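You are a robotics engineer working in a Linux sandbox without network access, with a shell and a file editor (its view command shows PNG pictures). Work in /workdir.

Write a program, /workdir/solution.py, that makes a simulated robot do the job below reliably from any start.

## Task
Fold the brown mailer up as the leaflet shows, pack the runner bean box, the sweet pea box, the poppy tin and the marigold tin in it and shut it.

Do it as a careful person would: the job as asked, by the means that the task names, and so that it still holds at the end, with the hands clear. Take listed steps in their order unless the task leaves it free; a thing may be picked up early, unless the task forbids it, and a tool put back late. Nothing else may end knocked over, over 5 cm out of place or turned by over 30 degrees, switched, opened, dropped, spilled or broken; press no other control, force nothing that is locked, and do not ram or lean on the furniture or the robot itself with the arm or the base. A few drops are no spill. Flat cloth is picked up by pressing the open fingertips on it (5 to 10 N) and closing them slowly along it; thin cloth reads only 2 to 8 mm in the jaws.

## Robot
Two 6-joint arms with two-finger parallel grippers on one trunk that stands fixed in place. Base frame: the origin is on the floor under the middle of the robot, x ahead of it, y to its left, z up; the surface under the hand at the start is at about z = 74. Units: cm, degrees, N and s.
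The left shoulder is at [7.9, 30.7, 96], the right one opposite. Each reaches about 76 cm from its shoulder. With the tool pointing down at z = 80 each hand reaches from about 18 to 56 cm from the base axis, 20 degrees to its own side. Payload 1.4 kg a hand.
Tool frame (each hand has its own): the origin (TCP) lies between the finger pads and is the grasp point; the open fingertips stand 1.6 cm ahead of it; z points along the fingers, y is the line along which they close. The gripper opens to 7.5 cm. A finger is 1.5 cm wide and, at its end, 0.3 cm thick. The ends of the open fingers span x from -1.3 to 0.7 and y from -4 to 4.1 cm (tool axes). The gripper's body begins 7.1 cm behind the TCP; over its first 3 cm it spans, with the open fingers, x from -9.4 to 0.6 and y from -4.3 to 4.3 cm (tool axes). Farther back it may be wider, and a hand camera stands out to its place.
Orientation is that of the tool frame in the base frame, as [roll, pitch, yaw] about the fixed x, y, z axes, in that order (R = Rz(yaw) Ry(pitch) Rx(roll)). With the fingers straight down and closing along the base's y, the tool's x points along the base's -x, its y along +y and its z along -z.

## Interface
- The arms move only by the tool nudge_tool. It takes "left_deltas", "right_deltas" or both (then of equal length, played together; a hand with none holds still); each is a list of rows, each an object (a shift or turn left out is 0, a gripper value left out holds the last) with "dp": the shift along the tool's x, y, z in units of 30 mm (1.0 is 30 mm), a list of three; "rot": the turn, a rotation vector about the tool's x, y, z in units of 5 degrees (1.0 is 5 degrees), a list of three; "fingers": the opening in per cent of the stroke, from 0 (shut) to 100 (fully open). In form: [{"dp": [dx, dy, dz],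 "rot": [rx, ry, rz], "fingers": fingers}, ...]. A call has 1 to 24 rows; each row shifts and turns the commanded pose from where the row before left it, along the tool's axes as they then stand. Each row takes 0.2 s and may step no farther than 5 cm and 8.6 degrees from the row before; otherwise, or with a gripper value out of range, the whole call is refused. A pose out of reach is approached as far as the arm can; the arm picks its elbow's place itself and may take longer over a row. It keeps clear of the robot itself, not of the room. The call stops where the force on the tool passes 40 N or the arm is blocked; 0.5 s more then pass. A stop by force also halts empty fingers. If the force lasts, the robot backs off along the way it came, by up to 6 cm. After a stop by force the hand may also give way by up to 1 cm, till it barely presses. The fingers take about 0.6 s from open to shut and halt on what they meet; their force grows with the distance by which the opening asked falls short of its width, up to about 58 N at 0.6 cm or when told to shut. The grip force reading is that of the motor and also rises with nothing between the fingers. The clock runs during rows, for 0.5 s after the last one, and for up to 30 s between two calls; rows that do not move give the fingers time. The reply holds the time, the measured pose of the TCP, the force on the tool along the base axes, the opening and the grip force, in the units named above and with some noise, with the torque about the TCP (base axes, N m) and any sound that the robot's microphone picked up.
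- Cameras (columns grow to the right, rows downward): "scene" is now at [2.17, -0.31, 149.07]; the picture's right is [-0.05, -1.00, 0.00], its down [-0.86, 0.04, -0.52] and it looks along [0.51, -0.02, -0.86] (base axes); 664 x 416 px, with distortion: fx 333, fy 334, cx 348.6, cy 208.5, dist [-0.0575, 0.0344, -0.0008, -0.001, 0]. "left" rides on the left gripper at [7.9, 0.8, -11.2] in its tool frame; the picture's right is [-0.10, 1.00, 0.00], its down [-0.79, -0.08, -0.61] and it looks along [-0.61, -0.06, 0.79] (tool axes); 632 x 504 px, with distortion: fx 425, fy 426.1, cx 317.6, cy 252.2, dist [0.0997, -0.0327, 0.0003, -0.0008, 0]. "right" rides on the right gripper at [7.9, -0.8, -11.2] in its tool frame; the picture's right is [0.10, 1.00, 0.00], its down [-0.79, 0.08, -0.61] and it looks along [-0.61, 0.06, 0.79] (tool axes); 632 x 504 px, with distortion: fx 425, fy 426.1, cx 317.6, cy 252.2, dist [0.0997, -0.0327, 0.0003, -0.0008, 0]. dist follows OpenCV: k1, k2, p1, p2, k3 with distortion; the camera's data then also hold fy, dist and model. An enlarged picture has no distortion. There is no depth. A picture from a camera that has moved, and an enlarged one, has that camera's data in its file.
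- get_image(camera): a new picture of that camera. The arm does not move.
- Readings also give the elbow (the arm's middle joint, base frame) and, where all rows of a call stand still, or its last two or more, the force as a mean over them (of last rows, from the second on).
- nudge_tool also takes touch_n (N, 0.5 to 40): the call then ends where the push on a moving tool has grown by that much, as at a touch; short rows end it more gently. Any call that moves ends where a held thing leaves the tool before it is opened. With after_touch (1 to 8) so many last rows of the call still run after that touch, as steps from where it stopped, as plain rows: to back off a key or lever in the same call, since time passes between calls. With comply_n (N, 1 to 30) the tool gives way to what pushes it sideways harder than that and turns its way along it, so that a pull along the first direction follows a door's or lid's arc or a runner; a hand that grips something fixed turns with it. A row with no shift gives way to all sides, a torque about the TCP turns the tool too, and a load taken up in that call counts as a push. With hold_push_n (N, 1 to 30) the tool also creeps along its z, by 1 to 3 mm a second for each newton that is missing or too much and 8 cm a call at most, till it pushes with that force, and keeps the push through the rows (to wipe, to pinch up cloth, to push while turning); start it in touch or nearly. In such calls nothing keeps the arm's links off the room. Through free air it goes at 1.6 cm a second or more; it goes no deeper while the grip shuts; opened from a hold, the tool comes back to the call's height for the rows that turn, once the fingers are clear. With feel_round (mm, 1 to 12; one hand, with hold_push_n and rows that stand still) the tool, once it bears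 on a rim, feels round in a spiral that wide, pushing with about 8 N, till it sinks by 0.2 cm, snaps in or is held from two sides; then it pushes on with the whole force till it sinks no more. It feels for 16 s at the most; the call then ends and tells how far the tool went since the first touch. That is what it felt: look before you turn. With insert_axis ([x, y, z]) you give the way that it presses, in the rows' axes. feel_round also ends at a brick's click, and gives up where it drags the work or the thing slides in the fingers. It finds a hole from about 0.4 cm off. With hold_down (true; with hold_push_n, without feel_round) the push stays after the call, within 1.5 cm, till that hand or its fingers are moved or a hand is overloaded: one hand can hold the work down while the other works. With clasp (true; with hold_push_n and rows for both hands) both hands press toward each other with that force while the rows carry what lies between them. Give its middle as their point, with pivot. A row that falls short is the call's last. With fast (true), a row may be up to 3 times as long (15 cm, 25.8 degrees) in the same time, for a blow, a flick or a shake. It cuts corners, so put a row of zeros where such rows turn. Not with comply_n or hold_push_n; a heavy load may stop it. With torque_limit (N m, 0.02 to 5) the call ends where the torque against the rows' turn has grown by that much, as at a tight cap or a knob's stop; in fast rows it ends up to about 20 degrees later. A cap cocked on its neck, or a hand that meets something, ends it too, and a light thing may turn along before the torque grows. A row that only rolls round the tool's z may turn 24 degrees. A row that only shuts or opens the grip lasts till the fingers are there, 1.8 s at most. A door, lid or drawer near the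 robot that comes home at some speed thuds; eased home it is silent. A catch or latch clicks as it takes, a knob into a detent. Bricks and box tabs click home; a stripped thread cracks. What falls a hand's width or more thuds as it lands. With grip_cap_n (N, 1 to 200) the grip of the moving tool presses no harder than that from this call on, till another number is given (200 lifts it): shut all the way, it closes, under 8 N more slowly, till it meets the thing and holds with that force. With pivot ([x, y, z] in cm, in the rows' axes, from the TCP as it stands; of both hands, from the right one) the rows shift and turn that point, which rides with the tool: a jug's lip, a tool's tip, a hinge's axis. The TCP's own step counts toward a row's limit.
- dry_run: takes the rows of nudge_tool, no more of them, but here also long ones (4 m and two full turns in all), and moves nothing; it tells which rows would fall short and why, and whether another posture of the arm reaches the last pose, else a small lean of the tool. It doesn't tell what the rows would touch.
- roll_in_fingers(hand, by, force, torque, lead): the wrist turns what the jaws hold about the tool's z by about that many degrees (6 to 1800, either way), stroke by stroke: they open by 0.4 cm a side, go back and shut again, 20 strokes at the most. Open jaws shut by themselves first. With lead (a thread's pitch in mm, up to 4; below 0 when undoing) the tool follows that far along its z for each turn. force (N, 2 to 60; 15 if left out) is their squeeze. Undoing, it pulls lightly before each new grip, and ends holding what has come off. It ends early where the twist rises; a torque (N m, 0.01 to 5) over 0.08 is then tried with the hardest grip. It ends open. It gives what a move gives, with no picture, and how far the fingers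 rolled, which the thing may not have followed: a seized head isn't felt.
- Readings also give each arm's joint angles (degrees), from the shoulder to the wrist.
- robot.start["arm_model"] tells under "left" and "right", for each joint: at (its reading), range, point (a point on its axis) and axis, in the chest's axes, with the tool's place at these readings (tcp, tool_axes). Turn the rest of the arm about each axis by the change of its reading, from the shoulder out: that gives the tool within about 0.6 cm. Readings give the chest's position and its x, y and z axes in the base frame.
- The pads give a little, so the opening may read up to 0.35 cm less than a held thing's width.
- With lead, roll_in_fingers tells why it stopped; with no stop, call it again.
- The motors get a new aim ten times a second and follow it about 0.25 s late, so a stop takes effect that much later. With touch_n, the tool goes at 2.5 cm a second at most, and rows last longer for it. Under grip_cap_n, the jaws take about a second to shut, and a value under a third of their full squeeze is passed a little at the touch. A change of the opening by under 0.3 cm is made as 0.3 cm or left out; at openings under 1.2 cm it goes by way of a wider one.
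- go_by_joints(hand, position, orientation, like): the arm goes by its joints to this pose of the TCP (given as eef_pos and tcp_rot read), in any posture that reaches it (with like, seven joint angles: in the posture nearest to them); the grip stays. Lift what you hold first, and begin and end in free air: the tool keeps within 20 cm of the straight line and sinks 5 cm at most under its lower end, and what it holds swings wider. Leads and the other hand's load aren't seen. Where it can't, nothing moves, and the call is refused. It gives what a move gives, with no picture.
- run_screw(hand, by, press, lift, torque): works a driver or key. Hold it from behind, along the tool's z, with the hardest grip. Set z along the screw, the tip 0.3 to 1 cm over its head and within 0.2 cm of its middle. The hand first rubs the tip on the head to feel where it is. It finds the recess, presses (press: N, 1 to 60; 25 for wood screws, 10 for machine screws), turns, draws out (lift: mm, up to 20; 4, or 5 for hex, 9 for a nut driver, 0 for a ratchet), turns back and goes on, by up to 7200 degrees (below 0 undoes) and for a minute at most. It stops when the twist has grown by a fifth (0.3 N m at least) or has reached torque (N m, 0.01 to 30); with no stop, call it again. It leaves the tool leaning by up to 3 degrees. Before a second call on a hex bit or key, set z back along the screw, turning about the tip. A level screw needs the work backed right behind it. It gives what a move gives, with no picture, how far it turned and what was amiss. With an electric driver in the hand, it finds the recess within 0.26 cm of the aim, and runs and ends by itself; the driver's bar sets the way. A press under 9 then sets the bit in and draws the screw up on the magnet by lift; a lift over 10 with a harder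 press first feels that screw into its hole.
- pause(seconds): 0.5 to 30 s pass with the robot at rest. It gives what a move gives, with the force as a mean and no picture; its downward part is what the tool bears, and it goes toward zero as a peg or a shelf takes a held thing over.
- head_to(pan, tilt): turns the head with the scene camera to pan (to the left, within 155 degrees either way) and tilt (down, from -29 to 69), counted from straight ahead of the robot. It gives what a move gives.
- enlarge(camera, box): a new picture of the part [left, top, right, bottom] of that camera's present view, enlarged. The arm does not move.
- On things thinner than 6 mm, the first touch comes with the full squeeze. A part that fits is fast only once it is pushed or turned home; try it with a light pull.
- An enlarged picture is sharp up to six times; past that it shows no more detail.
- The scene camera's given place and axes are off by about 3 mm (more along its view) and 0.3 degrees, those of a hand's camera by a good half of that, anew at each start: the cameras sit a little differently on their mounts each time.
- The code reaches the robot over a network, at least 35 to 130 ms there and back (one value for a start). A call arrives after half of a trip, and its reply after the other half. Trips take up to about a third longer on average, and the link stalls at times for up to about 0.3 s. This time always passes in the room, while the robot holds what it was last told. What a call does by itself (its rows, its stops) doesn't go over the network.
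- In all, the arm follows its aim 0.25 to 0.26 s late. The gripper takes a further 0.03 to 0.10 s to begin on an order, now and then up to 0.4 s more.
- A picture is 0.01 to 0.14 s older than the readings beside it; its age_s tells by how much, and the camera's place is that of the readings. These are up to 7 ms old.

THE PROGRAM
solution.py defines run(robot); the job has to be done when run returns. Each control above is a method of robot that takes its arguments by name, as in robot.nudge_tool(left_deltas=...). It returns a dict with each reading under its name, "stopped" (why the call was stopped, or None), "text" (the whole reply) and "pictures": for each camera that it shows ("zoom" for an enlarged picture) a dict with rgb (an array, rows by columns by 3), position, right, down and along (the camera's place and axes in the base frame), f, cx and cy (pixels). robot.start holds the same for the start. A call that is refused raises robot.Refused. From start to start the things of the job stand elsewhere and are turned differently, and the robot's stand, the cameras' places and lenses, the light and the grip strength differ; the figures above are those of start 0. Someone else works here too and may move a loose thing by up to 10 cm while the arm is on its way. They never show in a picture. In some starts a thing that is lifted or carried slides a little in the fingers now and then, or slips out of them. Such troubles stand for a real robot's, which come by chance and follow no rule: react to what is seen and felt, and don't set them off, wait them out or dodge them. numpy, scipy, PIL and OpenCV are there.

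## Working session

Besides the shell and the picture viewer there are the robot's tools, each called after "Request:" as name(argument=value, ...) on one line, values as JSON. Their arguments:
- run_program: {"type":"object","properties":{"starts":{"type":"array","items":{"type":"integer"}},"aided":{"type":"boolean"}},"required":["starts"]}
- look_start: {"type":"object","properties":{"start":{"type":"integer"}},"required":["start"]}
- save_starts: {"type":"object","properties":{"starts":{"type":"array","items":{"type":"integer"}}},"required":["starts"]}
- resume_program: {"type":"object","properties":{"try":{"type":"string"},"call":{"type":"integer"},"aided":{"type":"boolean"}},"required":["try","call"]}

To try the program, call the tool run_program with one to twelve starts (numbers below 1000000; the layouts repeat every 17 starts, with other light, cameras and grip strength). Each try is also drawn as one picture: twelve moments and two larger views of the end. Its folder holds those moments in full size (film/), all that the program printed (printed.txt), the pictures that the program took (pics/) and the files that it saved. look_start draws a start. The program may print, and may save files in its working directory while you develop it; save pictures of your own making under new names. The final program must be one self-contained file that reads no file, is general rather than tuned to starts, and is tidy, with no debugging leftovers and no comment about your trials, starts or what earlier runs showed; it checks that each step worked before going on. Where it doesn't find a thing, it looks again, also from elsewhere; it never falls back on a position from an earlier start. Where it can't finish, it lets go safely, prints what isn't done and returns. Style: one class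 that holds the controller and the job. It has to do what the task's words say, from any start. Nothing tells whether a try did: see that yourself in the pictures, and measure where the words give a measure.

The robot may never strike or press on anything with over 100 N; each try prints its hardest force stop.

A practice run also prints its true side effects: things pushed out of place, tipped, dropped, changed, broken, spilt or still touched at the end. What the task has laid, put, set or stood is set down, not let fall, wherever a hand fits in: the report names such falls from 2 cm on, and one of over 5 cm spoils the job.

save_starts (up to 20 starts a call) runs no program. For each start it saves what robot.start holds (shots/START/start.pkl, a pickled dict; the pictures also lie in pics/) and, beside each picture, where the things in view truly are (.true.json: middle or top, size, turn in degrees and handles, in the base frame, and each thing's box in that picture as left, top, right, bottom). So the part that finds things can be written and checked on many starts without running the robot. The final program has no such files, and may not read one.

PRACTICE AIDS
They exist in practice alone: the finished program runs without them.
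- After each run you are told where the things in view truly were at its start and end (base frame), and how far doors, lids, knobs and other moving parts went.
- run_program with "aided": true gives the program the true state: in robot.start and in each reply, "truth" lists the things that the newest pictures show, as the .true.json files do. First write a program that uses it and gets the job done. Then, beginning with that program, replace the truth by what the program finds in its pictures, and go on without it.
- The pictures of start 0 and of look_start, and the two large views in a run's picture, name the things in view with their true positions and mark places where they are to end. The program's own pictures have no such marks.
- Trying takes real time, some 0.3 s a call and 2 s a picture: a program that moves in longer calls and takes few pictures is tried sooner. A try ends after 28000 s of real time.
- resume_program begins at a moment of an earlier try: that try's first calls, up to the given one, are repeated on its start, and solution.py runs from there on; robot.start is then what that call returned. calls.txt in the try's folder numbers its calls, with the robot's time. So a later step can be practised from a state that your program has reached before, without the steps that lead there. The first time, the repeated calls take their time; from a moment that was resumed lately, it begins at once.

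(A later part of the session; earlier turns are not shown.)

```bash
cd /workdir && cat src/d_packs.py src/e_slide.py
```

```text
    # ----- Seeing the table and the packs -----

    def survey(self):
        """Find the table's top, and the part of it that the leaflet takes."""
        picture = self.scene()
        _, table, hue = self.colours(picture)
        level = picture["rgb"].mean(2)
        white = (np.linalg.norm(hue - (0, 0.06), axis=2) < 0.13) & (level > 1.25 * np.median(level[table]))
        grid = np.dstack(np.meshgrid(np.arange(10, 110, 0.5), np.arange(-80, 80, 0.5), TABLE))

        def largest(mask):
            _, labels, stats, _ = cv2.connectedComponentsWithStats(mask.astype(np.uint8))
            if stats[1:, cv2.CC_STAT_AREA].max(initial=0) < 400:
                raise Unfinished("the table and the leaflet were not made out")
            points = grid[labels == 1 + stats[1:, cv2.CC_STAT_AREA].argmax()][:, :2]
            return cv2.convexHull(points.astype(np.float32))[:, 0].astype(float)

        pixels = project(picture, grid)
        self.top = largest(cv2.morphologyEx(sample(table, pixels), cv2.MORPH_CLOSE, np.ones((3, 3))) > 0.5)
        self.leaflet = largest((sample(white, pixels) > 0.5) & (depth_in(self.top, grid) > 3))
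        self.middle = (self.top[:, 1].min() + self.top[:, 1].max()) / 4

    def pack_mask(self, picture, name):
        apart = np.linalg.norm(self.colours(picture)[2] - PACKS[name].hue, axis=2)
        mask = (apart < 0.5 * np.linalg.norm(PACKS[name].hue - TABLE_HUE)).astype(np.uint8)
        return cv2.morphologyEx(cv2.medianBlur(mask, 3), cv2.MORPH_CLOSE, np.ones((7, 7)))

    def fit_pack(self, picture, name, level=TABLE):
        """The pack of this name, if the picture shows it lying at that level."""
        kind, mask = PACKS[name], self.pack_mask(picture, name)
        ways = np.array([(cos(a), sin(a)) for a in range(0, 360, 10)])
        box = np.array([*product((-0.5, 0.5), (-0.5, 0.5), (0, 1))])
        length, width, height = kind.size
        contours = cv2.findContours(mask, cv2.RETR_EXTERNAL, cv2.CHAIN_APPROX_SIMPLE)[0]
        found = []
        for contour in sorted(contours, key=lambda c: -cv2.contourArea(cv2.convexHull(c)))[:3]:
            contour = contour[:, 0].astype(float)
            ray = camera_pose(picture)[1] @ np.r_[(contour.mean(0) - (picture["cx"], picture["cy"])) / picture["f"], 1]
            distance = (level + 1 - picture["position"][2]) / min(ray[2], -0.01)
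            middle = picture["position"] + distance * ray
            farthest = contour[np.argmax(contour @ ways.T, axis=0)]
            whole = in_view(picture, farthest, 1)
            if whole.mean() < 0.6 or depth_in(self.top, middle) < -1:
                continue

            def misses(x, size):
                corners = project(picture, np.r_[x[:2], level] + (box * size - box * 0.15) @ turn(Z, x[2]).T)
                miss = np.max(corners @ ways.T, axis=0) - np.sum(farthest * ways, axis=1)
                return miss[whole] * distance / picture["f"]

            for size, yaw in product((kind.size, (length, height, width), (width, height, length)), (0, 60, 120)):
                fit = least_squares(misses, np.r_[middle[:2], yaw], x_scale=(1, 1, 15), args=(size,),
                                    loss="soft_l1", f_scale=0.15, max_nfev=15)
                found.append((np.abs(fit.fun).mean() + 0.05 * (size != kind.size),
                              Pack(np.r_[fit.x[:2], level], turn(Z, fit.x[2]), vec(*size))))
        miss, pack = min(found, key=lambda f: f[0], default=(1, None))
        self.dev_set(miss=miss)
        return pack if miss < 0.3 else None

    def find_packs(self, names):
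        """Look for packs on the table: where they were last seen, all over it, and with the hands' cameras."""
        known = [self.packs.pop(name).foot for name in names if name in self.packs]
        (near, right), (_, left) = self.top.min(0), self.top.max(0)
        tiles = [vec(x, y, TABLE) for x in near + vec(12, 28, 44)
                 for y in np.linspace(right + 14, left - 14, 5)]
        for place in known + tiles:
            missing = [name for name in names if name not in self.packs]
            if not missing:
                break
            picture = self.scene([place], 14)
            for name in missing:
                if pack := self.fit_pack(picture, name):
                    self.packs[name] = pack
        for hand, x, y in product(HANDS, (30, 44), (42, 22, 2)):
            missing = [name for name in names if name not in self.packs]
            if missing:
                self.log("lookout", missing)
                self.move({hand: self.way_to(hand, vec(x, -y * SIDE[hand], 102), turn(Y, -35) @ DOWN, 7.5)})
                for picture, name in product((self.hand_view(hand), self.scene()), missing):
                    if name not in self.packs and (pack := self.fit_pack(picture, name)):
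                        self.packs[name] = pack
                self.park()
        return all(name in self.packs for name in names)

    # ----- Handling the packs -----

    def off_packs(self, points, but=None):
        """How far the points stay from the packs on the table."""
        return min(((np.abs((points - pack.foot) @ pack.axes) - pack.size * (0.5, 0.5, 1)).max(1).min()
                    for name, pack in self.packs.items() if name != but), default=np.inf)

    def reach(self, hand, tip, axes, guess=None, opening=0, elbow=45, holding=None):
        """Joint angles if the hand gets there with ease, clear of the stand and the things."""
        hull = tip + hand_hull(opening) @ axes.T
        wrist, ends = tip + axes @ (-4.2, 0, -18.2), self.top[:, 1]
        if not ends.min() + 5 < wrist[1] < ends.max() - 5:
            return None
        if (hull[12:, 2].min() < TABLE + 1 or depth_in(self.leaflet, hull).max() > -2
                or np.any((hull[:, 0] < STAND_FRONT + 3) & (hull[:, 2] < 94))):
            return None
        if self.off_packs(hull, holding) < 0.8:
            return None
        angles, margin = self.inverse(hand, tip - axes @ TIP, axes, guess)
        bend = angles[3] - self.errors[hand][3]
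        return angles if margin > 7 and angles[2] > elbow and bend < WRIST_BEND else None

    def holds_at(self, grasp, foot, heading, name):
        """The waypoint at which a grasp holds a pack that lies there; None if out of reach."""
        point = Waypoint(foot + heading @ grasp.tip, heading @ grasp.axes)
        free = all(self.reach(grasp.hand, tip, point.axes, None, 7.5, 35, name) is not None
                   for tip in (point.tip, hover(point)))
        return point if free else None

    def plan_grasp(self, name, pack, for_packing):
        """The plainest grasp of a pack, and its heading in the pack's axes."""
        plans = []
        for hand, quarter, lean, twist, tilt, near_end in product(
                HANDS, range(4), (-30, -15, 0, 15, 30, 42), (0, -12, 12), (0, -9, 9), (False, True)):
            length, width = np.roll(pack.size[:2], quarter)
            plain = lean == 30 and not (quarter % 2 or tilt or near_end) and pack.size[2] < 3
            if width + abs(twist) / 12 < 6.5 and (plain or not for_packing):
                cost = (abs(lean - 30) / 12 + abs(twist) / 5 + abs(tilt) / 3 + 2 * (quarter % 2) + near_end
                        + np.clip(pack.foot[1] * SIDE[hand] / 4, 0, 9))
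                back = length / 2 - 1.6 if near_end else 0.5
                plans.append((cost, hand, 90 * quarter + twist, lean, tilt, back, width))
        for _, hand, heading, lean, tilt, back, width in sorted(plans):
            axes = turn(X, tilt) @ turn(Y, -lean) @ DOWN
            lowest = np.min(hand_hull(width)[:12] @ axes[2])
            grasp = Grasp(hand, vec(-back, 0, 0.15 * pack.size[2] - lowest), axes, width)
            if self.holds_at(grasp, pack.foot, pack.axes @ turn(Z, heading), name):
                self.dev_set(plan=(hand[0], heading, lean, tilt, round(back, 1)))
                return grasp, heading
        return None

    def take(self, name, grasp, heading):
        """Look at a pack from close by and grip it. False if it is not where it was, or not held."""
        hand, pack = grasp.hand, self.packs[name]
        point = self.holds_at(grasp, pack.foot, pack.axes @ turn(Z, heading), name)
        if not self.move({hand: self.way_to(hand, hover(point), point.axes, 7.5) + [(None, None)]}):
            return False
        seen = self.fit_pack(self.hand_view(hand), name)
        if seen is None or np.any(seen.size != pack.size):
            self.log("not seen", name, self.miss)
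            return False
        spin = wrap(turn_of(pack.axes.T @ seen.axes)[2], 180)
        self.log("take", name, self.plan, (seen.foot - pack.foot)[:2].round(1), round(spin))
        if np.linalg.norm(seen.foot - pack.foot) > 2 or abs(spin) > 10:
            return False
        axes = pack.axes @ turn(Z, heading + spin)
        point = Waypoint(seen.foot + axes @ grasp.tip, axes @ grasp.axes)
        if not self.move({hand: [(hover(point), point.axes), point]}, step=1.5, touch_n=18):
            return False
        self.move({hand: [(None, None, 0)]}, grip_cap_n=GENTLE_GRIP)
        self.log("gap", self.gap(hand), self.reply[hand + "_gripper_force"], self.lag(hand).round(1))
        return self.holding(grasp)

    def holding(self, grasp):
        return abs(self.gap(grasp.hand) - grasp.width) < 0.6

    def set_down(self, grasp, way):
        """Carry the held pack along the waypoints and let go of it; if stopped, lower it where it is."""
        hand, last = grasp.hand, way[-1]
        carried = (self.move({hand: way[:-1]}, step=3, swing=7, carrying=True) and self.holding(grasp)
                   and self.move({hand: [last, last._replace(push=-2 * Z)]}, step=1, carrying=True))
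        self.log("set down", carried, self.gap(hand), self.lag(hand).round(1))
        if self.holding(grasp) and not carried:
            tip = self.aim[hand].tip
            self.move({hand: [(np.r_[tip[:2], TABLE + grasp.tip[2]], None)]}, step=1, carrying=True, touch_n=15)
        wide = grasp.width + 0.8
        self.move({hand: [self.aim[hand]._replace(opening=wide)] * 3}, grip_cap_n=200)

    def draw_back(self, hand, distance=9):
        tip, axes = self.aim[hand][:2]
        self.move({hand: [(tip + distance * unit(Z - axes[:, 2]), None)]}, step=3)

    def rake(self, name):
        """Hook a finger over a far pack's far edge and draw it nearer."""
        pack = self.packs[name]
        hand = HANDS[int(pack.foot[1] < 0)]
        away = unit((pack.foot - self.chain[hand]["point"][0]) * (1, 1, 0))
        local = pack.axes.T @ away
        edge = np.sign(local) * (pack.size / 2) * np.where(np.abs(local) > 0.7, 1, -0.7)
        edge = pack.foot + pack.axes @ edge + pack.size[2] * Z
        for lean, roll in product((30, 40, 50, 58), (1, -1)):
            axes = frame(sin(lean) * away - cos(lean) * Z, roll * np.cross(Z, away))
            tip = edge + axes[:, 2] + 0.4 * Z
            if self.reach(hand, tip + Z, axes, None, 0, 33, name) is not None:
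                self.log("rake", lean, roll)
                if self.move({hand: self.way_to(hand, tip + 5 * (Z - away), axes, 0) + [(tip + 1.2 * Z, None)]}):
                    self.move({hand: [(tip - k * away, None, 0, -1.5 * Z) for k in (0, 8)]}, step=1)
                return self.draw_back(hand, 6)
        raise Unfinished(f"the {name} is out of reach")

    def in_the_way(self, name):
        pack = self.packs[name]
        return abs(pack.foot[1] - self.middle) < (22 if self.locked else 39) or not self.plan_grasp(name, pack, True)

    def spare_place(self, name, grasp, heading):
        """Where, beside the work, this grasp can lay a pack so that it is easily taken again."""
        pack, shoulder = self.packs[name], self.chain[grasp.hand]["point"][0]
        blank = self.card_points()
        places = []
        for x, aside in product(range(30, 62, 2), range(41, 52, 2)):
            foot = vec(x, self.middle - SIDE[grasp.hand] * aside, TABLE)
            others = [np.linalg.norm(foot - other.foot) - 12.5 for other in self.packs.values() if other is not pack]
            room = min(np.linalg.norm(blank - foot, axis=1).min() - 7, depth_in(self.top, foot) - 6, *others)
            if room > 0:
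                cost = abs(x - 39) / 4 - min(aside, 43) / 2 - min(room, 1.5)
                places.append((cost, np.degrees(np.arctan2(*(foot - shoulder)[1::-1])), tuple(foot)))
        for (_, bearing, foot), swing in product(sorted(places), (0, -30, 30, -60, 60, -90, 90)):
            axes = turn(Z, bearing + swing)
            laid = Pack(vec(*foot), axes @ turn(Z, -90 * round(heading / 90)), pack.size)
            point = self.holds_at(grasp, laid.foot, axes, name)
            if point and (pack.size[2] > 3 or self.plan_grasp(name, laid, True)):
                return laid, point
        raise Unfinished(f"there is no room for the {name}")

    def clear_table(self):
        """Lay the packs beside the work, ready to be taken."""
        for _ in range(12):
            self.park()
            if not self.find_packs([name for name in PACKS if name not in self.packed]):
                raise Unfinished("not all the packs were found")
            waiting = [name for name in self.packs if self.in_the_way(name)]
            if not waiting:
                return
            plans = {name: self.plan_grasp(name, self.packs[name], False) for name in waiting}
            name = max(waiting, key=lambda n: (bool(plans[n]), abs(self.packs[n].foot[1])))
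            if not plans[name]:
                self.rake(name)
                continue
            grasp, heading = self.plan_grasp(name, self.packs[name], False)
            laid, point = self.spare_place(name, grasp, heading)
            self.log("stage", name, self.packs[name].foot[:2].round(), laid.foot[:2])
            if self.take(name, grasp, heading):
                hand, lift = grasp.hand, 3.2 * Z
                self.move({hand: [(self.aim[hand].tip + lift, None)]}, step=1.5, carrying=True)
                self.set_down(grasp, self.way_to(hand, point.tip + lift, point.axes) + [point])
                self.packs[name] = laid
            self.move({grasp.hand: [(None, None, 7.5)] * 2}, grip_cap_n=200)
            self.draw_back(grasp.hand)
        raise Unfinished("the packs could not be laid aside")

    # ----- Sliding the flat blank into place -----

    def room_for(self, origin, axes):
        """How far the flat blank, lying so, is from the leaflet, the packs and the table's edge."""
        outline = origin + along_edges(OUTLINE, 1.0)[0] @ axes[:, :2].T
        return min(-depth_in(self.leaflet, outline).max(), self.off_packs(outline),
                   depth_in(self.top, origin + axes @ HUB) - 7)

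    def sideways_place(self):
        """Where the hub is to be while the lid points to one side."""
        x = min(max(39, self.top[:, 0].min() + 14.5), self.leaflet[:, 0].min() - 24.5)
        return vec(x, self.middle, TABLE)

    def out_of_place(self, origin, axes):
        return (np.linalg.norm(origin + axes @ HUB - self.sideways_place())
                + abs(wrap(turn_of(axes)[2], 180)) / 5)

    def in_notches(self, notches, origin, axes, out=0.0):
        """Each hand's waypoint on the table, in its notch or so far out of it."""
        across = axes @ unit(notches[0][0] - notches[1][0])
        points = {}
        for hand, (place, way) in zip(HANDS, notches):
            foot = origin + axes @ (place + out * way)
            if across[1] < 0.3 or depth_in(self.top, foot) < 1.5:
                return None
            for lean in (0, 15, -15, 28, -28, 40):
                tool = turn(across, -lean) @ frame(-Z, np.cross(Z, across))
                corner = tool @ (0.75 * np.sign(lean), 0, 0)
                if self.reach(hand, foot - corner, tool) is not None:
                    points[hand] = Waypoint(foot - corner, tool, 0, 3 * SIDE[hand] * across - 4 * Z)
                    break
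            else:
                return None
        return points

    def plan_slide(self, shunned):
        """The pair of notches, and the poses on the way, that bring the blank nearest its place."""
        hub, yaw = self.origin + self.axes @ HUB, turn_of(self.axes)[2]
        room = min(self.room_for(self.origin, self.axes) - 0.2, 1.5)
        pairs = [(k, (a, b)) for k, (a, b) in enumerate(permutations(NOTCHES, 2))
                 if min(a[1] @ unit(a[0] - b[0]), b[1] @ unit(b[0] - a[0])) > 0.68
                 and np.linalg.norm(a[0] - b[0]) > 20 and self.in_notches((a, b), self.origin, self.axes, 2.2)]
        plans = []
        for spin, ahead in product((wrap(-yaw), wrap(180 - yaw), 0), (0, -5, 5)):
            poses = []
            for part in np.linspace(0, 1, 9):
                axes = turn(Z, yaw + part * spin)
                origin = hub + part * (self.sideways_place() + ahead * X - hub) - axes @ HUB
                if abs(spin) > 125 or self.room_for(origin, axes) < room:
                    break
                poses.append((origin, axes))
            for k, notches in pairs:
                way, lean = [], 0
                for pose in poses:
                    if not (points := self.in_notches(notches, *pose)):
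                        break
                    way.append(points)
                    lean = max(lean, *(1 + point.axes[2, 2] for point in points.values()))
                    plans.append((self.out_of_place(*pose) + 8 * lean + 5 * shunned.count(k), k, notches, way[:]))
        return min((plan for plan in plans if len(plan[3]) > 1), key=lambda plan: plan[0], default=None)

    def place_blank(self):
        """Slide the blank between two fingertips until it lies in front with the lid to one side."""
        shunned = []
        for slides in range(9):
            before = self.out_of_place(self.origin, self.axes)
            if before < 3.5 + 0.35 * slides and self.room_for(self.origin, self.axes) > 0.7:
                return
            if not (plan := self.plan_slide(shunned)):
                break
            cost, k, notches, way = plan
            self.log("slide %.1f -> %.1f" % (before, cost), [n[0][:2] for n in notches], len(way),
                     [round(np.degrees(np.arccos(-p.axes[2, 2].clip(-1, 1)))) for w in (way[0], way[-1]) for p in w.values()])
            start = self.in_notches(notches, self.origin, self.axes, 2.2)
            if self.move({hand: self.way_to(hand, point.tip + 7 * Z, point.axes, 0)
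                          + [(point.tip + Z, None), point._replace(push=-4 * Z)] for hand, point in start.items()}):
                self.move({hand: [points[hand] for points in way] for hand in HANDS}, step=1.3, swing=5)
            self.move({hand: [(self.aim[hand].tip + 1.5 * Z, None)] for hand in HANDS}, step=0.5)
            self.park()
            self.find_blank()
            if self.out_of_place(self.origin, self.axes) > before - 2:
                shunned.append(k)
        raise Unfinished("the flat mailer could not be slid into place")
```

```bash
cd /workdir && cat src/g_pack.py src/h_lid.py src/z_dev.py dev/x1.py dev/e35.py dev/b.sh
```

```text
    # ----- Packing -----

    def spot_for(self, name):
        """How a pack is to lie in the mailer: on its own side, on top of what is there already."""
        kind = PACKS[name]
        level = max([CARD] + [height for other, height in self.packed.items() if PACKS[other].side == kind.side])
        return Pack(self.at(3.3 * kind.side, 0.3, level), self.axes @ turn(Z, 90), vec(*kind.size))

    def put_in(self, name, spot):
        """Carry a pack from the table over the mailer's rim, and set it down inside."""
        grasp, heading = self.plan_grasp(name, self.packs[name], True)
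        hand = grasp.hand
        if self.take(name, grasp, heading):
            point = Waypoint(spot.foot + spot.axes @ grasp.tip, spot.axes @ grasp.axes)
            beside = self.at(18 * SIDE[hand], -1, 3.5)
            over = np.r_[point.tip[:2], TABLE + 8]
            del self.packs[name]
            self.move({hand: [(self.aim[hand].tip + 3.2 * Z, None)]}, step=1.5, carrying=True)
            self.set_down(grasp, self.way_to(hand, beside, point.axes) + [
                (np.r_[beside[:2], over[2]], None), (over, None), (point.tip + 1.5 * Z, None), point])
            self.move({hand: [(np.r_[self.aim[hand].tip[:2], over[2]], None)]}, step=1.5)
        self.move({hand: [(None, None, 7.5)] * 2}, grip_cap_n=200)
        self.draw_back(hand, 6)

    def height_inside(self, name, spot):
        """How high a pack stands in the mailer, or None if it is not seen in there."""
        picture = self.scene([self.at(0, 0, 3)], 12)
        for level in (spot.foot[2], TABLE + CARD):
            seen = self.fit_pack(picture, name, level)
            self.dev_inside(name, seen, spot)
            if seen and np.all(np.abs((seen.foot - self.origin) @ self.axes)[:2] < (8, 4.5)):
                return level - TABLE + seen.size[2]
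        opening = self.origin + np.dstack(np.meshgrid(np.arange(-9, 9, 0.25), np.arange(-5.3, 5.3, 0.25), 6)) @ self.axes.T
        shown = sample(self.pack_mask(picture, name), project(picture, opening)).sum() / 16
        return spot.foot[2] - TABLE + spot.size[2] if shown > 3 else None

    def pack(self):
        for name in PACKS:
            for _ in range(5):
                self.clear_table()
                spot = self.spot_for(name)
                self.put_in(name, spot)
                self.look()
                if height := self.height_inside(name, spot):
                    self.packed[name] = height
                    self.packs.pop(name, None)
                    break
            else:
                raise Unfinished(f"the {name} would not go in")

    # ----- Shutting -----

    def square_up(self):
        """Clasp the locked mailer by its ends and slide it back to face the robot."""
        def ends(out, push=0.0):
            return {hand: Waypoint(self.at(side * (10.8 + out), 0, 3), self.tool(-52 * side, 20, (side, 0)), 7.5,
                                   -push * side * self.axes[:, 0]) for hand, side in SIDE.items()}

        self.go({hand: self.way_to(hand, *point[:3]) for hand, point in ends(3.5).items()})
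        self.go({hand: [ends(0)[hand], ends(0, 6)[hand]] for hand in HANDS}, step=1)
        self.axes = self.axes @ turn(Z, np.clip(wrap(-90 - turn_of(self.axes)[2]), -25, 25))
        self.origin = self.facing_place()
        self.go({hand: [ends(0, 6)[hand], ends(0)[hand], ends(3.5)[hand]] for hand in HANDS}, step=1, swing=3)

    def astride(self, hand, panel, u, v, angles, lean, opening, back=0.0):
        """A waypoint with a finger on each face of a panel, the hand leaning out to its own side."""
        rotation, _ = folded({**self.angles, **angles})[panel]
        inward = Y if panel == "front" else -Y
        axes = self.axes @ rotation @ turn(Z, SIDE[hand] * lean * inward[1]) @ frame(inward, SIDE[hand] * X)
        point = self.on(panel, SIDE[hand] * u, v, angles, axes, opening, off=0)
        return point._replace(tip=point.tip - back * axes[:, 2])

    def grip_card(self, hand, point, approach):
        """Come up to a panel from the given side and grip it."""
        self.go({hand: self.way_to(hand, point.tip + approach, point.axes, point.opening) + [point]})
        self.go({hand: [(None, None, 0)]})
        self.st("gripped %.2f" % self.gap(hand), hand)
        if not 0.1 < self.gap(hand) < 0.5:
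            raise Interrupted("the card is not between the fingers")

    def hold_front(self, hand):
        """Grip the front wall above the packs, and press the mailer on the table by it."""
        self.grip_card(hand, self.astride(hand, "front", 4.7, -9.7, {}, 55, 3), 5 * Z)
        self.go({hand: [self.aim[hand]._replace(push=-9 * Z)]})

    def leave_front(self, hand):
        tip, axes = self.aim[hand][:2]
        self.go({hand: [(tip, axes, 0)] * 2 + [(tip, axes, 2.5)] * 3 + [(tip + 5 * Z, axes)]})

    def crease_wing(self, hand):
        """Bend a wing in as far as the fingers have room, then pinch it flat on the lid so that it stays square."""
        name = hand + " wing"

        def wing(angle, opening=0, back=0.0):
            return self.astride(hand, name, 11.7, 17.5, {name: angle}, 60, opening, back)

        def lid(u, opening, behind, push=0.0):
            point = self.astride(hand, "lid", u, 17, {}, 63, opening)
            ahead = self.axes @ folded(self.angles)["lid"][0][:, 2]
            return point._replace(tip=point.tip + (opening / 2 - behind) * ahead,
                                  push=-push * SIDE[hand] * self.axes[:, 0])

        self.face_robot()
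        first = self.angles[name]
        self.hold_front(OTHER[hand])
        if first < 55:
            self.grip_card(hand, wing(first, 5), -5 * wing(first).axes[:, 2])
            self.angles[name] = 62
            self.go({hand: [wing(angle) for angle in range(10, 116, 15) if angle > first]}, swing=7.6)
            self.st("twisted", *HANDS)
            self.robot.pause(seconds=12)
            self.go({hand: [wing(angle) for angle in (105, 90, 75, 61)]}, swing=7.6)
            self.go({hand: [wing(61, 3), wing(61, 3, 5), lid(14.5, 4.4, 1.5)]})
        else:
            self.go({hand: self.way_to(hand, *lid(14.5, 4.4, 1.5)[:3])})
        self.st("wing free", hand)
        self.angles[name] = 96
        self.go({hand: [lid(*stage) for stage in ((11, 4.4, 1.5, 1), (8.4, 4.4, 1.5, 4), (7.5, 3.7, 0.8, 4),
                                                  (5.8, 2.8, 0.6, 2), (5.6, 1.1, 0.35), (5.6, 1.1, 0.35))]}, step=0.8)
        self.st("wing pinched %.2f" % self.gap(hand), *HANDS)
        self.robot.pause(seconds=14)
        self.go({hand: [lid(u, 3.4, 0.8) for u in (5.6, 9, 13)]}, step=1.5)
        self.leave_front(OTHER[hand])

    def crease_flap(self):
        """Bend the tuck flap in, but only so far that it will spring out against the front wall."""
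        def flap(lid, angle, opening=0, back=0.0):
            return self.astride("right", "flap", 4, 24.3, {"lid": lid, "flap": angle}, 45, opening, back)

        self.face_robot()
        angle = self.angles["flap"]
        first = flap(self.angles["lid"], angle, 5)
        self.hold_front("left")
        self.grip_card("right", first, -5 * first.axes[:, 2])
        self.angles["flap"] = 48
        self.go({"right": [flap(-a / 8, a) for a in range(15, 91, 15) if a > angle]}, swing=6)
        self.st("twisted", *HANDS)
        self.robot.pause(seconds=14)
        self.go({"right": [flap(-4, 75), flap(0, 55), flap(0, 52, 3), flap(0, 52, 3, 8)]}, swing=6)
        self.leave_front("left")

    def tuck(self):
        """One hand stands behind the back wall; the other swings the lid down by its flap.

        While the front finger bends the flap in past the rim, the rear one keeps the lid from rising.
        """
        def flap(lid, angle, opening=6.0, press=0.0, off=0.25):
            point = self.on("flap", 1.3, 25.8, {"lid": lid, "flap": angle}, self.tool(18, 27, (-1, 0)),
                            opening, press, off=off)
            return self.by_pad(point, -self.axes[:, 1])

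        def top(lid, press, opening=7):
            point = self.on("lid", 1, 19.3, {"lid": lid}, self.tool(18, 8, (-1, 0)), opening, press, off=0.3)
            return self.by_pad(point, self.axes[:, 1])

        def stop(push=0.0, u=0.9, v=6.7):
            return Waypoint(self.at(u, v, 3.5), self.tool(-58, -7), 0, -push * self.axes[:, 1])

        self.face_robot()
        start, bent = self.angles["lid"], self.angles["flap"]
        self.go({"right": self.way_to("right", stop(u=16, v=7).tip + 5 * Z, stop().axes, 0)
                 + [stop(u=11, v=7.9), stop(v=7.9), stop()],
                 "left": self.way_to("left", *flap(start, bent, off=4)[:3]) + [flap(start, bent, off=1)]})
        self.st("ready", *HANDS)
        self.angles.update(lid=91, flap=88)
        for lid, angle, opening, press, push in ((10, 62, 6, 2, 0), (30, 72, 6, 2.5, 0), (44, 80, 5.8, 3.5, 0),
                                                 (50, 90, 4.3, 5, 2)):
            if lid > start - 8:
                self.go({"left": [flap(lid, angle, opening, press)], "right": [stop(push)]}, step=1.2)
                self.st("lid %d %d" % (lid, angle), *HANDS)
        press = 6.0
        for lid in (54, 55, 56, 60, 65, 69):
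            self.go({"left": [flap(lid, 112, 4.1, press)], "right": [stop(4)]}, step=1.2)
            self.st("lid %d %.1f lag %.1f" % (lid, press, self.lag("left") @ self.axes[:, 1]), "left")
            press = np.clip(press + 1.1 * (0.4 - self.lag("left") @ self.axes[:, 1]), 3, 8.5)
        self.go({"left": [top(72, 4, 4.2), top(74, 4)], "right": [stop(2), stop()]}, step=1)
        self.st("taken", *HANDS)
        self.go({"left": [top(90, force) for force in (4, 8, 14, 18)]}, step=1)
        self.st("pressed", "left")
        self.robot.pause(seconds=6)
        self.go({"left": [top(90, 0), top(50, 0)], "right": [stop(v=7.9), stop(u=11, v=7.9)]}, step=1.5)
    # ----- development only -----
    calls = 0
    clicks = 0
    astray = False
    shots = 0
    truth = None
    def log(self, *a):
        with open('log.txt', 'a') as f: print('[%.0f/%d]' % (self.reply['time'], getattr(self.robot, 'n', 0)), *a, file=f)
    def dev_set(self, **k): self.__dict__.update(k)
    def dev_route(self, hand, spread, best, least, ends):
        if least > 3: self.log('route', hand, round(spread), len(best), round(least, 1), np.round(ends, 1))
    def dev_inside(self, name, seen, spot):
        t = (self.truth or {}).get(name)
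        self.log('in', name, '%.2f' % self.miss, seen and (self.axes.T @ (seen.foot - spot.foot)).round(1), *(['true', (self.axes.T @ (t['centre'] - spot.foot)).round(1), t['yaw'], t['tilt']] if t else []))
    def dev_look(self, picture, guesses, loose, found, misfit):
        import pickle
        ab = lambda k: ''.join(w[0] for w in k.split()) if ' ' in k else k
        self.shots += 1; d = dict(pic=picture, guesses=[tuple(g) for g in guesses], found=tuple(found), top=self.top, leaflet=self.leaflet, locked=list(self.locked)); err = ''
        if 'brown mailer' in (self.truth or {}):
            m = self.truth['brown mailer']; n = self.robot.n; A = self.truth_angles(n); d.update(truth=m, angles=A)
            e = found.axes.T @ (found.origin - m['centre'])
            err = '| err %.1f %.1f/%.0f ' % (*e[:2], wrap(turn_of(found.axes)[2] - m['yaw'])) + ' '.join('%s:%.0f' % (ab(k), a) for k, a in A.items() if abs(a - found.angles[k]) > 5) + (' tilt %s' % m['tilt'] if m['tilt'] else '')
        pickle.dump(d, open('view%02d.pkl' % self.shots, 'wb'))
        skip = [h + ' ' + p for h in self.locked for p in LOCKED_SIDE]
        self.log('LOOK%d' % self.shots, '%.1f %.1f/%.0f' % (*found.origin[:2], turn_of(found.axes)[2]), ' '.join('%s:%.0f' % (ab(k), a) for k, a in found.angles.items() if abs(a) > 5 and k not in skip), 'mis %.3f' % misfit, err)
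    def trace(self, deltas):
        self.note(self.reply)
        extra=[l[:110] for l in self.reply['text'].split('\n') if not l.startswith(('time','left_','right_','chest','head','left joints','right joints')) and 'as much as was asked' not in l and 'stops so far' not in l and 'heard: click' not in l]
        if extra: self.log('!!', extra); open('stops.txt','a').write('call %d\n%s\n%s\n' % (self.robot.n, self.reply['text'], {h: (a.tip, a.axes[:,2], a.push) for h, a in self.aim.items()}))
    def note(self, r):
        if self.truth is None: self.truth = {}
        for t in r.get('truth', []): self.truth[t['name'].replace('brown mailer ', '')] = dict(t, when=self.robot.n)
    def true_angles(self):
        return {''.join(w[0] for w in k.split()): round(t['now']) for k, t in self.truth.items() if 'now' in t and abs(t['now']) > 1.5 and t['when'] >= self.robot.n - 1 and not (k.split()[0] in self.locked and 'wing' not in k) and not (self.locked and k in ('front wall', 'back wall'))}
    def show(self, tag, *hands):
        m = self.truth.get('brown mailer', {})
        self.log(tag, *['%s uvw %s lag %s' % (h[0], (self.axes.T @ (self.tip(h)[0] - self.origin)).round(1), (self.axes.T @ self.lag(h)).round(1)) for h in hands], str(self.true_angles()).replace("'", ''), self.where())
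    def st(self, tag, *hands):
        self.log(tag,str(self.true_angles()).replace("'",'').replace(': ',':').replace(', ',' '),*['%s(%.1f %.1f %.1f) F(%.0f %.0f %.0f)'%(h[0],*(self.axes.T@(self.tip(h)[0]-self.origin)),*(self.axes.T@self.reply[h+'_ft_force'])) for h in hands],self.where())
    def sl(self, tag, h):
        A=self.truth_angles(); self.log(tag,'gap %.2f grip %.0f'%(self.gap(h),self.reply[h+'_gripper_force']),'o%.1f t%.1f i%.1f f%.0f b%.0f'%tuple(A.get(k,-1) for k in (h+' outer',h+' top',h+' inner','front','back')),'(%.1f %.1f %.1f) Fz %.0f'%(*(self.axes.T@(self.tip(h)[0]-self.origin)),self.reply[h+'_ft_force'][2]),'CLICK'*self.clicks)
    def sync(self):
        m=self.truth['brown mailer']; self.origin=vec(*m['centre'][:2],TABLE); self.axes=turn(Z,m['yaw']); self.angles=self.truth_angles()
    def truth_angles(self, since=0):
        N={'front wall':'front','back wall':'back','tuck flap':'flap'}
        return {N.get(k,k).replace('lid wing','wing').replace('wall top','top').replace(' wall',''):t['now'] for k,t in self.truth.items() if 'now' in t and t['when'] >= since}
    def where(self):
        if 'brown mailer' not in self.truth: return ''
        m = self.truth['brown mailer']; d = self.axes.T @ (m['centre'] - self.origin)
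        return 'box %.1f %.1f %.1f/%.0f%s' % (*d, wrap(m['yaw'] - turn_of(self.axes)[2]), ' tilt %s' % m['tilt'] if m['tilt'] else '')
    def snap(self, name, where=(0, 3, 3), r=16):
        if isinstance(where, str):
            p = self.hand_view(where)
        else:
            p = self.scene([self.at(*where)], r)
        self.shots += 1; cv2.imwrite('s%02d_%s.png' % (self.shots, name), p['rgb'][:, :, ::-1]); return p
    def save(self, name):
        import pickle, os
        d = {k: v for k, v in self.__dict__.items() if k != 'robot'}; d['aim'] = {h: tuple(a) for h, a in self.aim.items()}; d['packs'] = {k: tuple(p) for k, p in self.packs.items()}; d['seen'] = tuple(self.seen)
        pickle.dump((d, self.robot.n), open(name + '.ck', 'wb')); self.log('CHECKPOINT', name, os.path.basename(os.getcwd()), 'call', self.robot.n)
    @classmethod
    def load(cls, robot, path):
        import pickle
        d, n = pickle.load(open('/workdir/runs/' + path + '.ck', 'rb')); j = cls.__new__(cls); j.__dict__.update(d); j.robot = Spy(robot, j); j.robot.n = n; j.aim = {h: Waypoint(*a) for h, a in j.aim.items()}; j.packs = {k: Pack(*p) for k, p in d.get('packs', {}).items()}; j.seen = State(*d['seen']) if 'seen' in d else None; return j
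    @classmethod
    def fresh(cls, robot):
        j = cls(robot); j.robot = Spy(robot, j); j.note(robot.start); return j

class Spy:
    def __init__(s, r, j): s.r = r; s.n = 0; s.j = j; s.start = r.start; s.Refused = r.Refused
    def __getattr__(s, k):
        def f(**kw):
            out = getattr(s.r, k)(**kw); s.n += 1; s.j.note(out); return out
        return f
np.set_printoptions(precision=2, suppress=True, linewidth=220)
STAGES='prep clear walls ears side1 side2 pack crease shut'.split()
def lean(toward,deg,x): return frame(-Z*cos(deg)+toward*sin(deg),x)
def uvw(j,h): return j.axes.T@(j.tip(h)[0]-j.origin)
def guarded(f):
    def run(robot):
        import traceback
        try: f(robot)
        except Exception as e:
            open('log.txt','a').write(traceback.format_exc()); print('FAILED',repr(e))
        cv2.imwrite('end.png',robot.enlarge(camera='scene',box=[170,60,520,330])['pictures']['zoom']['rgb'][:,:,::-1])
    return run
def chain(j,after=None,until=None):
    S=dict(zip(STAGES,j.steps().values()))
    for n in STAGES[STAGES.index(after)+1 if after else 0:STAGES.index(until)+1 if until else None]:
        S[n](); j.save(n)
@guarded
def run(robot):
    chain(MailerJob.fresh(robot))
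#!/bin/bash
cd /workdir; cat src/[a-y]_*.py src/z_dev.py dev/x1.py "$@" > solution.py; python3 -m py_compile solution.py && python3 -c "exec(open('solution.py').read())"
```

```bash
cd /workdir && ls runs | tail -30; cut -c1-210 runs/078_start14/log.txt | head -150
```

```text
071_start2
072_start15
073_start1
073_start11
073_start13
073_start7
074_start19
074_start24
074_start26
074_start28
074_start30
075_start24
076_start24
077_start17
077_start20
077_start21
077_start22
077_start23
077_start25
078_start1
078_start10
078_start11
078_start12
078_start14
078_start15
078_start16
078_start17
079_start17
080_start17
081_start17
[26/25] calibration left 8 [-0.02  0.01  0.  ]
[51/44] calibration right 8 [ 0.01 -0.    0.  ]
[51/44] CHECKPOINT prep 078_start14 call 44
[51/53] stage marigold tin [ 37. -39.] [ 30.   -54.88]
[55/55] take marigold tin ('r', 180, 30, 0, 0.5) [0.2 0.1] 0
[62/57] gap 4.18 10.6 [-0.   0.1  0.1]
[69/60] set down True 4.18 [-0.   0.1  0.2]
[76/68] stage sweet pea box [47. 26.] [40.   39.12]
[80/70] take sweet pea box ('l', 0, 30, 0, 0.5) [-0.1  0.2] -1
[86/72] gap 4.7 10.3 [ 0.1 -0.1  0.2]
[93/75] set down True 4.7 [-0.1 -0.1  0.1]
[99/83] stage runner bean box [59.  9.] [54.   41.12]
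[106/86] take runner bean box ('l', 180, 30, 0, 0.5) [ 1.9 -7.4] 1
[112/93] stage runner bean box [61.  1.] [54.   41.12]
[119/96] take runner bean box ('l', 180, 30, 0, 0.5) [ 0.2 -0.2] 1
[124/98] gap 5.11 10.9 [0.2 0.  0.2]
[131/101] set down True 5.11 [-0.3 -0.2 -0. ]
[137/109] CHECKPOINT clear 078_start14 call 109
[137/109] slide 13.1 -> 0.3 [array([ 9.1, 22.7]), array([-11.4,  11.9])] 9 [0, 0, 0, 15]
[157/116] slide 4.0 -> 0.3 [array([-9.1, 22.7]), array([15.6, -6.4])] 9 [0, 0, 0, 15]
[186/128] lift 12 lag 0.02 {low:2 lwt:-3 fw:10 bw:29} r(-3.2 -4.4 9.8) F(-1 -10 2) box 0.1 0.9 3.0/0 tilt 30
[188/129] rocked {bw:5} box 0.0 0.1 0.6/-1 tilt 5
[191/130] ramp {bw:5} r(-3.1 -13.0 0.7) F(-0 -1 2) box 0.0 0.1 0.6/-1 tilt 5
[201/135] front over {lfe:-10 fw:140 bw:7 rfe:-10} r(-2.8 -3.3 1.9) F(-0 -8 15) box 0.0 0.2 0.1/-1
[206/136] ramp {lfe:-11 fw:142 bw:7 rfe:-11} l(-3.0 29.4 0.8) F(0 1 1) box 0.0 0.3 0.1/-1
[212/138] back over {lfe:-12 fw:142 lbe:-4 bw:139 rfe:-11} l(-3.1 1.7 4.1) F(-4 9 8) r(-2.8 -3.2 1.9) F(-0 -5 13) box 0.0 0.3 0.1/-1
[212/141] pressed {lfe:-13 fw:142 lbe:-22 bw:145} l(-3.1 1.6 3.8) F(0 7 10) r(-2.8 -3.2 2.0) F(-0 -7 11) box 0.0 0.3 0.1/-1
[267/145] LOOK1 36.0 -9.1/-9 front:110 back:79 lbe:-16 mis 0.004 | err 0.1 -1.1/-0 front:85
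[267/145] carry right 1
[286/151] LOOK2 36.1 -9.1/-8 front:104 back:81 lbe:-14 lo:6 rfe:-11 mis 0.012 | err 0.1 -0.4/-0 front:85 rfe:-1
[286/151] carry right 5
[303/157] LOOK3 38.2 -6.5/-48 front:85 back:80 lbe:-9 rbe:-8 mis 0.000 | err 0.0 0.0/0 
[303/157] carry right 9
[323/163] LOOK4 40.5 -3.5/-89 front:84 back:78 lbe:-8 rbe:-10 mis 0.000 | err -0.0 -0.1/-0 
[323/163] CHECKPOINT walls 078_start14 call 163
[332/165] pinned {fw:78 lbe:-9 bw:80} l(-2.6 -3.2 0.3) F(-6 -5 26) box -0.1 0.0 0.1/0
[337/166] behind {fw:78 lbe:-9 bw:80 rbe:-9} r(13.4 10.1 1.6) F(0 4 -1) box -0.1 0.0 0.1/0
[340/167] right back ear {fw:78 lbe:-9 bw:70 rbe:158} r(5.9 5.0 3.6) F(2 -1 1) box -0.1 0.1 0.1/0
[362/171] behind {fw:78 lbe:-9 bw:70 rbe:95} r(13.6 -9.3 2.3) F(-1 0 1) box -0.1 0.1 0.1/0
[366/172] right front ear {fw:73 lbe:-9 bw:70 rfe:160 rbe:95} r(6.6 -4.1 2.9) F(0 0 1) box -0.1 0.1 0.1/1
[391/178] LOOK5 40.6 -3.5/-89 front:74 back:68 lbe:-8 rfe:97 rbe:94 mis 0.000 | err -0.0 -0.0/-1 
[400/179] pinned {fw:76 bw:71 rfe:99 rbe:95} r(3.0 -1.4 0.2) F(2 -2 27) box 0.0 0.0 0.1/1
[404/180] behind {fw:76 lbe:-9 bw:71 rfe:99 rbe:95} l(-13.1 9.8 1.2) F(-0 -1 -1) box 0.0 0.0 0.1/1
[408/181] left back ear {fw:76 lbe:164 bw:70 rfe:100 rbe:95} l(-6.0 5.1 3.4) F(-1 -3 0) box 0.0 0.0 0.1/1
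[431/185] behind {fw:76 lbe:98 bw:70 rfe:100 rbe:95} l(-13.5 -9.7 2.1) F(-1 -0 1) box -0.1 0.1 0.1/1
[435/186] left front ear {lfe:164 fw:81 lbe:98 bw:70 rfe:96 rbe:95} l(-6.3 -4.1 3.1) F(-2 -0 1) box 0.0 0.0 0.1/-0
[459/192] LOOK6 40.7 -3.5/-89 front:80 back:67 lfe:98 lbe:99 rfe:99 rbe:95 mis 0.000 | err 0.1 -0.1/0 
[459/192] CHECKPOINT ears 078_start14 call 192
[484/201] square {lfe:99 fw:85 lbe:98 bw:86 rfe:96 rbe:95} box -0.1 0.1 0.1/-0
[493/205] lift 8 lag -0.13 {lfe:99 fw:85 lbe:98 bw:86 rfe:96 rbe:95 rwt:16 riw:34} r(18.4 -0.3 4.8) F(7 1 4) box -0.1 0.1 0.1/-0
[498/207] ramp {lfe:99 fw:85 lbe:98 bw:86 rfe:96 rbe:95 rwt:2 riw:12} r(23.6 0.1 0.9) F(-0 -1 1) box -0.1 0.1 0.1/-0
[504/209] up {lfe:99 fw:85 lbe:98 bw:86 rfe:96 row:91 rbe:96 rwt:14 riw:26} r(11.6 -0.5 7.1) F(2 2 -2) box -0.1 0.1 0.1/-0
[506/210] over {lfe:99 fw:85 lbe:98 bw:86 rfe:94 row:90 rbe:94 rwt:94 riw:32} r(10.0 -0.5 3.5) F(1 -1 1) box -0.1 0.1 0.1/-0
[508/211] gap 4.6 gap 4.58 grip 2 o88.9 t97.6 i36.7 f86 b86 (7.8 -0.3 2.8) Fz 2 
[509/212] gap 3.2 gap 3.02 grip 1 o90.4 t98.7 i56.8 f86 b86 (8.5 -0.3 1.7) Fz 5 
[511/213] !! ['stopped in row 2 (right hand): the held thing left the tool; the commanded pose is now the measured one']
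[512/214] gap 2.3 gap 2.35 grip 2 o89.7 t82.2 i83.6 f85 b86 (8.8 -0.6 0.9) Fz 3 
[516/217] pinched gap 0.91 grip 9 o90.0 t68.2 i111.7 f85 b86 (9.5 -0.5 1.0) Fz -5 
[517/218]   down 9 gap 0.91 grip 9 o90.0 t68.5 i111.5 f85 b86 (9.5 -0.6 0.9) Fz 5 
[518/219]   down 14 gap 0.91 grip 10 o89.9 t71.6 i108.5 f85 b86 (9.6 -0.8 0.7) Fz 9 
[524/223] pinched gap 0.91 grip 9 o90.2 t75.8 i104.5 f85 b86 (9.5 -0.4 1.8) Fz 0 
[525/224]   down 9 gap 0.91 grip 9 o90.1 t76.0 i104.3 f85 b86 (9.5 -0.5 1.7) Fz 8 
[526/225]   down 14 gap 0.96 grip 11 o90.1 t79.9 i100.5 f87 b87 (9.5 -0.7 1.3) Fz 14 CLICKCLICK
[538/230]   pressed 12 gap 0.00 grip 37 o89.9 t80.0 i99.2 f88 b88 (9.5 -0.4 6.0) Fz 14 CLICKCLICK
[539/231]   pressed 22 gap 0.00 grip 37 o90.3 t82.2 i98.1 f88 b88 (9.6 -0.9 5.6) Fz 22 CLICKCLICK
[547/236] LOOK7 40.8 -3.4/-89 front:87 back:87 lfe:100 lbe:103 rfe:92 rbe:92 ro:88 rt:86 ri:92 mis 0.000 | err -0.1 0.0/0 
[547/236] CHECKPOINT side1 078_start14 call 236
[569/242] lift 8 lag -0.26 {lfe:99 lwt:16 liw:31} l(-18.6 -0.1 4.7) F(-8 -2 5) box 0.1 -0.0 0.1/-0
[573/244] ramp {lfe:99 liw:11} l(-23.8 -0.1 0.9) F(-0 -0 1) box 0.1 -0.0 0.1/-0
[579/246] up {lfe:99 low:91 lwt:13 liw:23 lbe:98} l(-11.7 -0.5 7.3) F(-5 -3 0) box 0.1 -0.0 0.1/-0
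[581/247] over {lfe:94 low:90 lwt:98 liw:28 lbe:94} l(-10.2 -0.3 3.6) F(-1 -0 2) box 0.1 -0.0 0.1/-0
[582/248] gap 4.6 gap 4.39 grip 1 o89.0 t98.1 i36.2 f88 b88 (-7.9 -0.2 3.0) Fz 4 
[584/249] gap 3.2 gap 3.02 grip 2 o90.5 t99.0 i55.1 f88 b88 (-8.5 -0.3 2.0) Fz 4 
[585/250] gap 2.3 gap 2.42 grip 9 o90.3 t90.8 i70.3 f88 b88 (-8.8 -0.2 1.9) Fz 10 
[589/253] pinched gap 0.91 grip 10 o90.0 t70.9 i109.2 f88 b88 (-9.5 -0.2 1.9) Fz 0 
[590/254]   down 9 gap 0.94 grip 10 o90.0 t75.8 i104.4 f88 b88 (-9.6 -0.3 1.7) Fz 10 
[591/255]   down 14 gap 0.94 grip 11 o90.1 t80.1 i100.3 f89 b89 (-9.6 -0.4 1.5) Fz 13 CLICKCLICK
[603/260]   pressed 12 gap 0.00 grip 38 o90.4 t80.6 i98.6 f89 b89 (-9.8 -0.0 6.0) Fz 14 CLICKCLICK
[604/261]   pressed 22 gap 0.00 grip 39 o90.4 t82.4 i96.8 f89 b89 (-9.9 -0.4 5.6) Fz 23 CLICKCLICK
[611/264] LOOK8 41.0 -3.5/-89 front:89 back:90 lfe:89 lbe:89 lo:90 lt:86 li:93 mis 0.000 | err 0.1 0.0/0 
[611/264] CHECKPOINT side2 078_start14 call 264
[620/270] take runner bean box ('l', 0, 30, 0, 0.5) [0.1 0. ] 1
[625/272] gap 5.09 12.1 [0.  0.2 0.1]
[633/275] set down True 5.09 [-0.3 -0.   0.1]
[644/281] LOOK9 41.0 -3.5/-89 front:89 back:90 mis 0.000 | err 0.1 0.0/0 
[644/282] in runner bean box 0.36 None true [-0.1 -0.3  1. ] 1.0 0
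[644/282] in runner bean box 0.36 None true [-0.1 -0.3  1. ] 1.0 0
[648/287] take sweet pea box ('l', 0, 30, 0, 0.5) [-0. -0.] 0
[654/289] gap 4.7 10.7 [-0.   0.   0.2]
[662/292] set down True 4.7 [0.1 0.2 0.3]
[673/298] LOOK10 41.0 -3.5/-89 front:89 back:90 mis 0.000 | err 0.1 0.0/0 
[673/299] in sweet pea box 0.08 [-0.2  0.2  0. ] true [-0.3  0.   0.9] 0.0 0
[678/303] take poppy tin ('r', 180, 30, 0, 0.5) [ 0.2 -0.1] 0
[685/305] gap 4.18 9.8 [0.  0.1 0.2]
[694/309] set down True 4.18 [-0.2 -0.1  0.1]
[706/316] LOOK11 41.0 -3.5/-89 front:89 back:90 mis 0.000 | err 0.1 0.0/0 
[706/317] in poppy tin 0.14 [ 0.2 -0.2  0. ] true [ 0.1 -0.3  0.8] -177.0 0
[710/320] take marigold tin ('r', 180, 30, 0, 0.5) [ 0.1 -0.2] 0
[717/322] gap 4.18 11.0 [-0.  0.  0.]
[724/325] set down True 4.18 [-0.5 -0.1 -0.1]
[734/331] LOOK12 41.0 -3.5/-89 front:89 back:90 mis 0.000 | err 0.1 0.0/0 
[734/332] in marigold tin 0.08 [ 0.2 -0.8  0. ] true [ 0.  -0.8  0.8] 3.0 0
[734/332] CHECKPOINT pack 078_start14 call 332
[741/334] gripped 0.26 {} r(4.9 -5.5 4.2) F(0 0 2) box -0.1 0.2 0.1/1
[748/337] gripped 0.22 {} l(-11.6 5.9 12.5) F(-1 -1 2) box -0.1 0.2 0.1/1
[752/338] twisted {llw:115} l(-7.9 3.6 12.6) F(-4 -2 -0) r(5.0 -5.6 4.0) F(0 -0 12) box -0.1 0.3 0.2/1
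[770/341] wing free {llw:62} l(-14.5 5.2 11.5) F(-1 3 -1) box 0.0 0.3 0.1/-0
[774/342] wing pinched 1.08 {llw:166} l(-6.0 5.6 11.8) F(-0 -1 1) r(5.0 -5.6 4.0) F(1 1 11) box 0.0 0.3 0.1/-0
[798/347] LOOK13 41.4 -3.5/-89 front:89 back:90 lw:100 mis 0.000 | err 0.0 0.1/0 
[805/349] gripped 0.26 {llw:99} l(-4.7 -5.6 4.4) F(-0 1 1) box -0.0 0.2 0.1/0
[812/352] gripped 0.22 {rlw:3} r(11.8 5.9 12.1) F(0 -2 -1) box -0.1 0.2 0.2/0
[816/353] twisted {rlw:114} l(-4.9 -5.6 4.2) F(1 -0 10) r(7.8 3.6 12.2) F(1 -2 3) box -0.1 0.3 0.1/0
[834/356] wing free {rlw:61} r(14.5 5.2 11.5) F(-3 -4 0) box -0.1 0.3 0.2/0
[837/357] wing pinched 1.08 {rlw:166} l(-4.8 -5.6 4.2) F(-1 0 11) r(5.9 5.6 11.5) F(1 -1 1) box -0.1 0.3 0.2/0
[863/363] LOOK14 41.7 -3.5/-89 front:89 back:90 lw:100 rw:99 mis 0.000 | err 0.0 -0.0/0 
[869/365] gripped 0.26 {llw:99} l(-4.9 -5.7 4.4) F(-0 1 1) box -0.0 0.2 0.1/-0
[878/369] gripped 0.22 {llw:99 tf:4 rlw:99} r(4.2 6.0 19.1) F(0 1 3) box -0.0 0.2 0.1/-0
[882/370] twisted {llw:99 tf:88 l:-8 rlw:99} l(-5.0 -5.7 4.2) F(0 0 10) r(4.1 6.2 17.3) F(3 -3 3) box -0.0 0.2 0.1/1
[908/376] LOOK15 42.0 -3.4/-88 front:89 back:90 flap:52 lw:101 rw:100 mis 0.000 | err -0.0 0.1/-0 
[908/376] CHECKPOINT crease 078_start14 call 376
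[916/378] ready {tf:52 rlw:99} l(1.1 6.8 20.6) F(1 1 -0) r(0.8 6.6 3.3) F(0 6 -2) box 0.0 -0.2 0.1/0
[917/379] lid 10 62 {tf:66 l:10 rlw:99} l(1.2 3.3 19.2) F(2 2 3) r(0.9 6.6 3.2) F(-1 2 -1) box 0.0 -0.2 0.1/0
[918/380] lid 30 72 {llw:99 tf:75 l:30 rlw:99} l(1.1 -0.2 16.5) F(1 1 3) r(0.9 6.5 3.2) F(-0 2 1) box 0.0 -0.2 0.1/0
[920/381] lid 44 80 {llw:99 tf:78 l:50 rlw:99} l(0.9 -2.3 13.2) F(2 -0 3) r(0.9 6.5 3.2) F(1 2 -0) box 0.0 -0.1 0.1/0
[920/382] lid 50 90 {llw:99 tf:84 l:55 rlw:99} l(0.8 -3.2 11.8) F(1 -4 4) r(0.7 6.5 3.4) F(0 -1 -0) box -0.1 -0.1 0.1/0
[922/383] lid 54 6.0 lag 0.4 {llw:99 tf:114 l:54 rlw:99} l(0.9 -2.0 11.3) F(-2 -6 4) box 0.0 -0.0 0.1/0
[923/384] lid 55 6.0 lag 0.4 {llw:99 tf:115 l:55 rlw:99} l(0.9 -2.0 11.2) F(-2 -6 5) box 0.0 -0.0 0.1/0
[923/385] lid 56 6.0 lag 0.5 {llw:99 tf:116 l:56 rlw:99} l(0.9 -2.0 11.1) F(-0 -6 5) box 0.0 -0.0 0.1/0
[924/386] lid 60 5.9 lag 0.6 {llw:99 tf:116 l:58 rlw:99} l(0.9 -2.1 10.7) F(-1 -6 6) box 0.0 -0.0 0.1/0
[925/387] lid 65 5.7 lag 0.4 {llw:99 tf:116 l:65 rlw:99} l(0.9 -2.4 9.5) F(-2 -7 5) box 0.0 0.1 0.1/0
[926/388] lid 69 5.7 lag 0.4 {llw:99 tf:116 l:68 rlw:99} l(1.0 -2.5 8.9) F(-0 -6 3) box 0.1 0.1 0.1/0
[927/389] taken {llw:99 tf:101 l:75 rlw:99} l(1.0 -5.4 7.6) F(2 1 2) r(1.0 6.5 3.3) F(0 0 -0) box -0.0 -0.5 0.1/-1
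[930/390] pressed {llw:99 tf:88 l:91 rlw:99} l(0.6 -5.8 5.2) F(-1 -1 17) box -0.0 -0.5 0.1/-1
[945/395] LOOK16 41.4 -3.5/-89 front:89 back:90 lid:91 flap:83 lw:101 rw:100 mis 0.000 | err 0.1 -0.1/0 
[945/395] CHECKPOINT shut 078_start14 call 395
```

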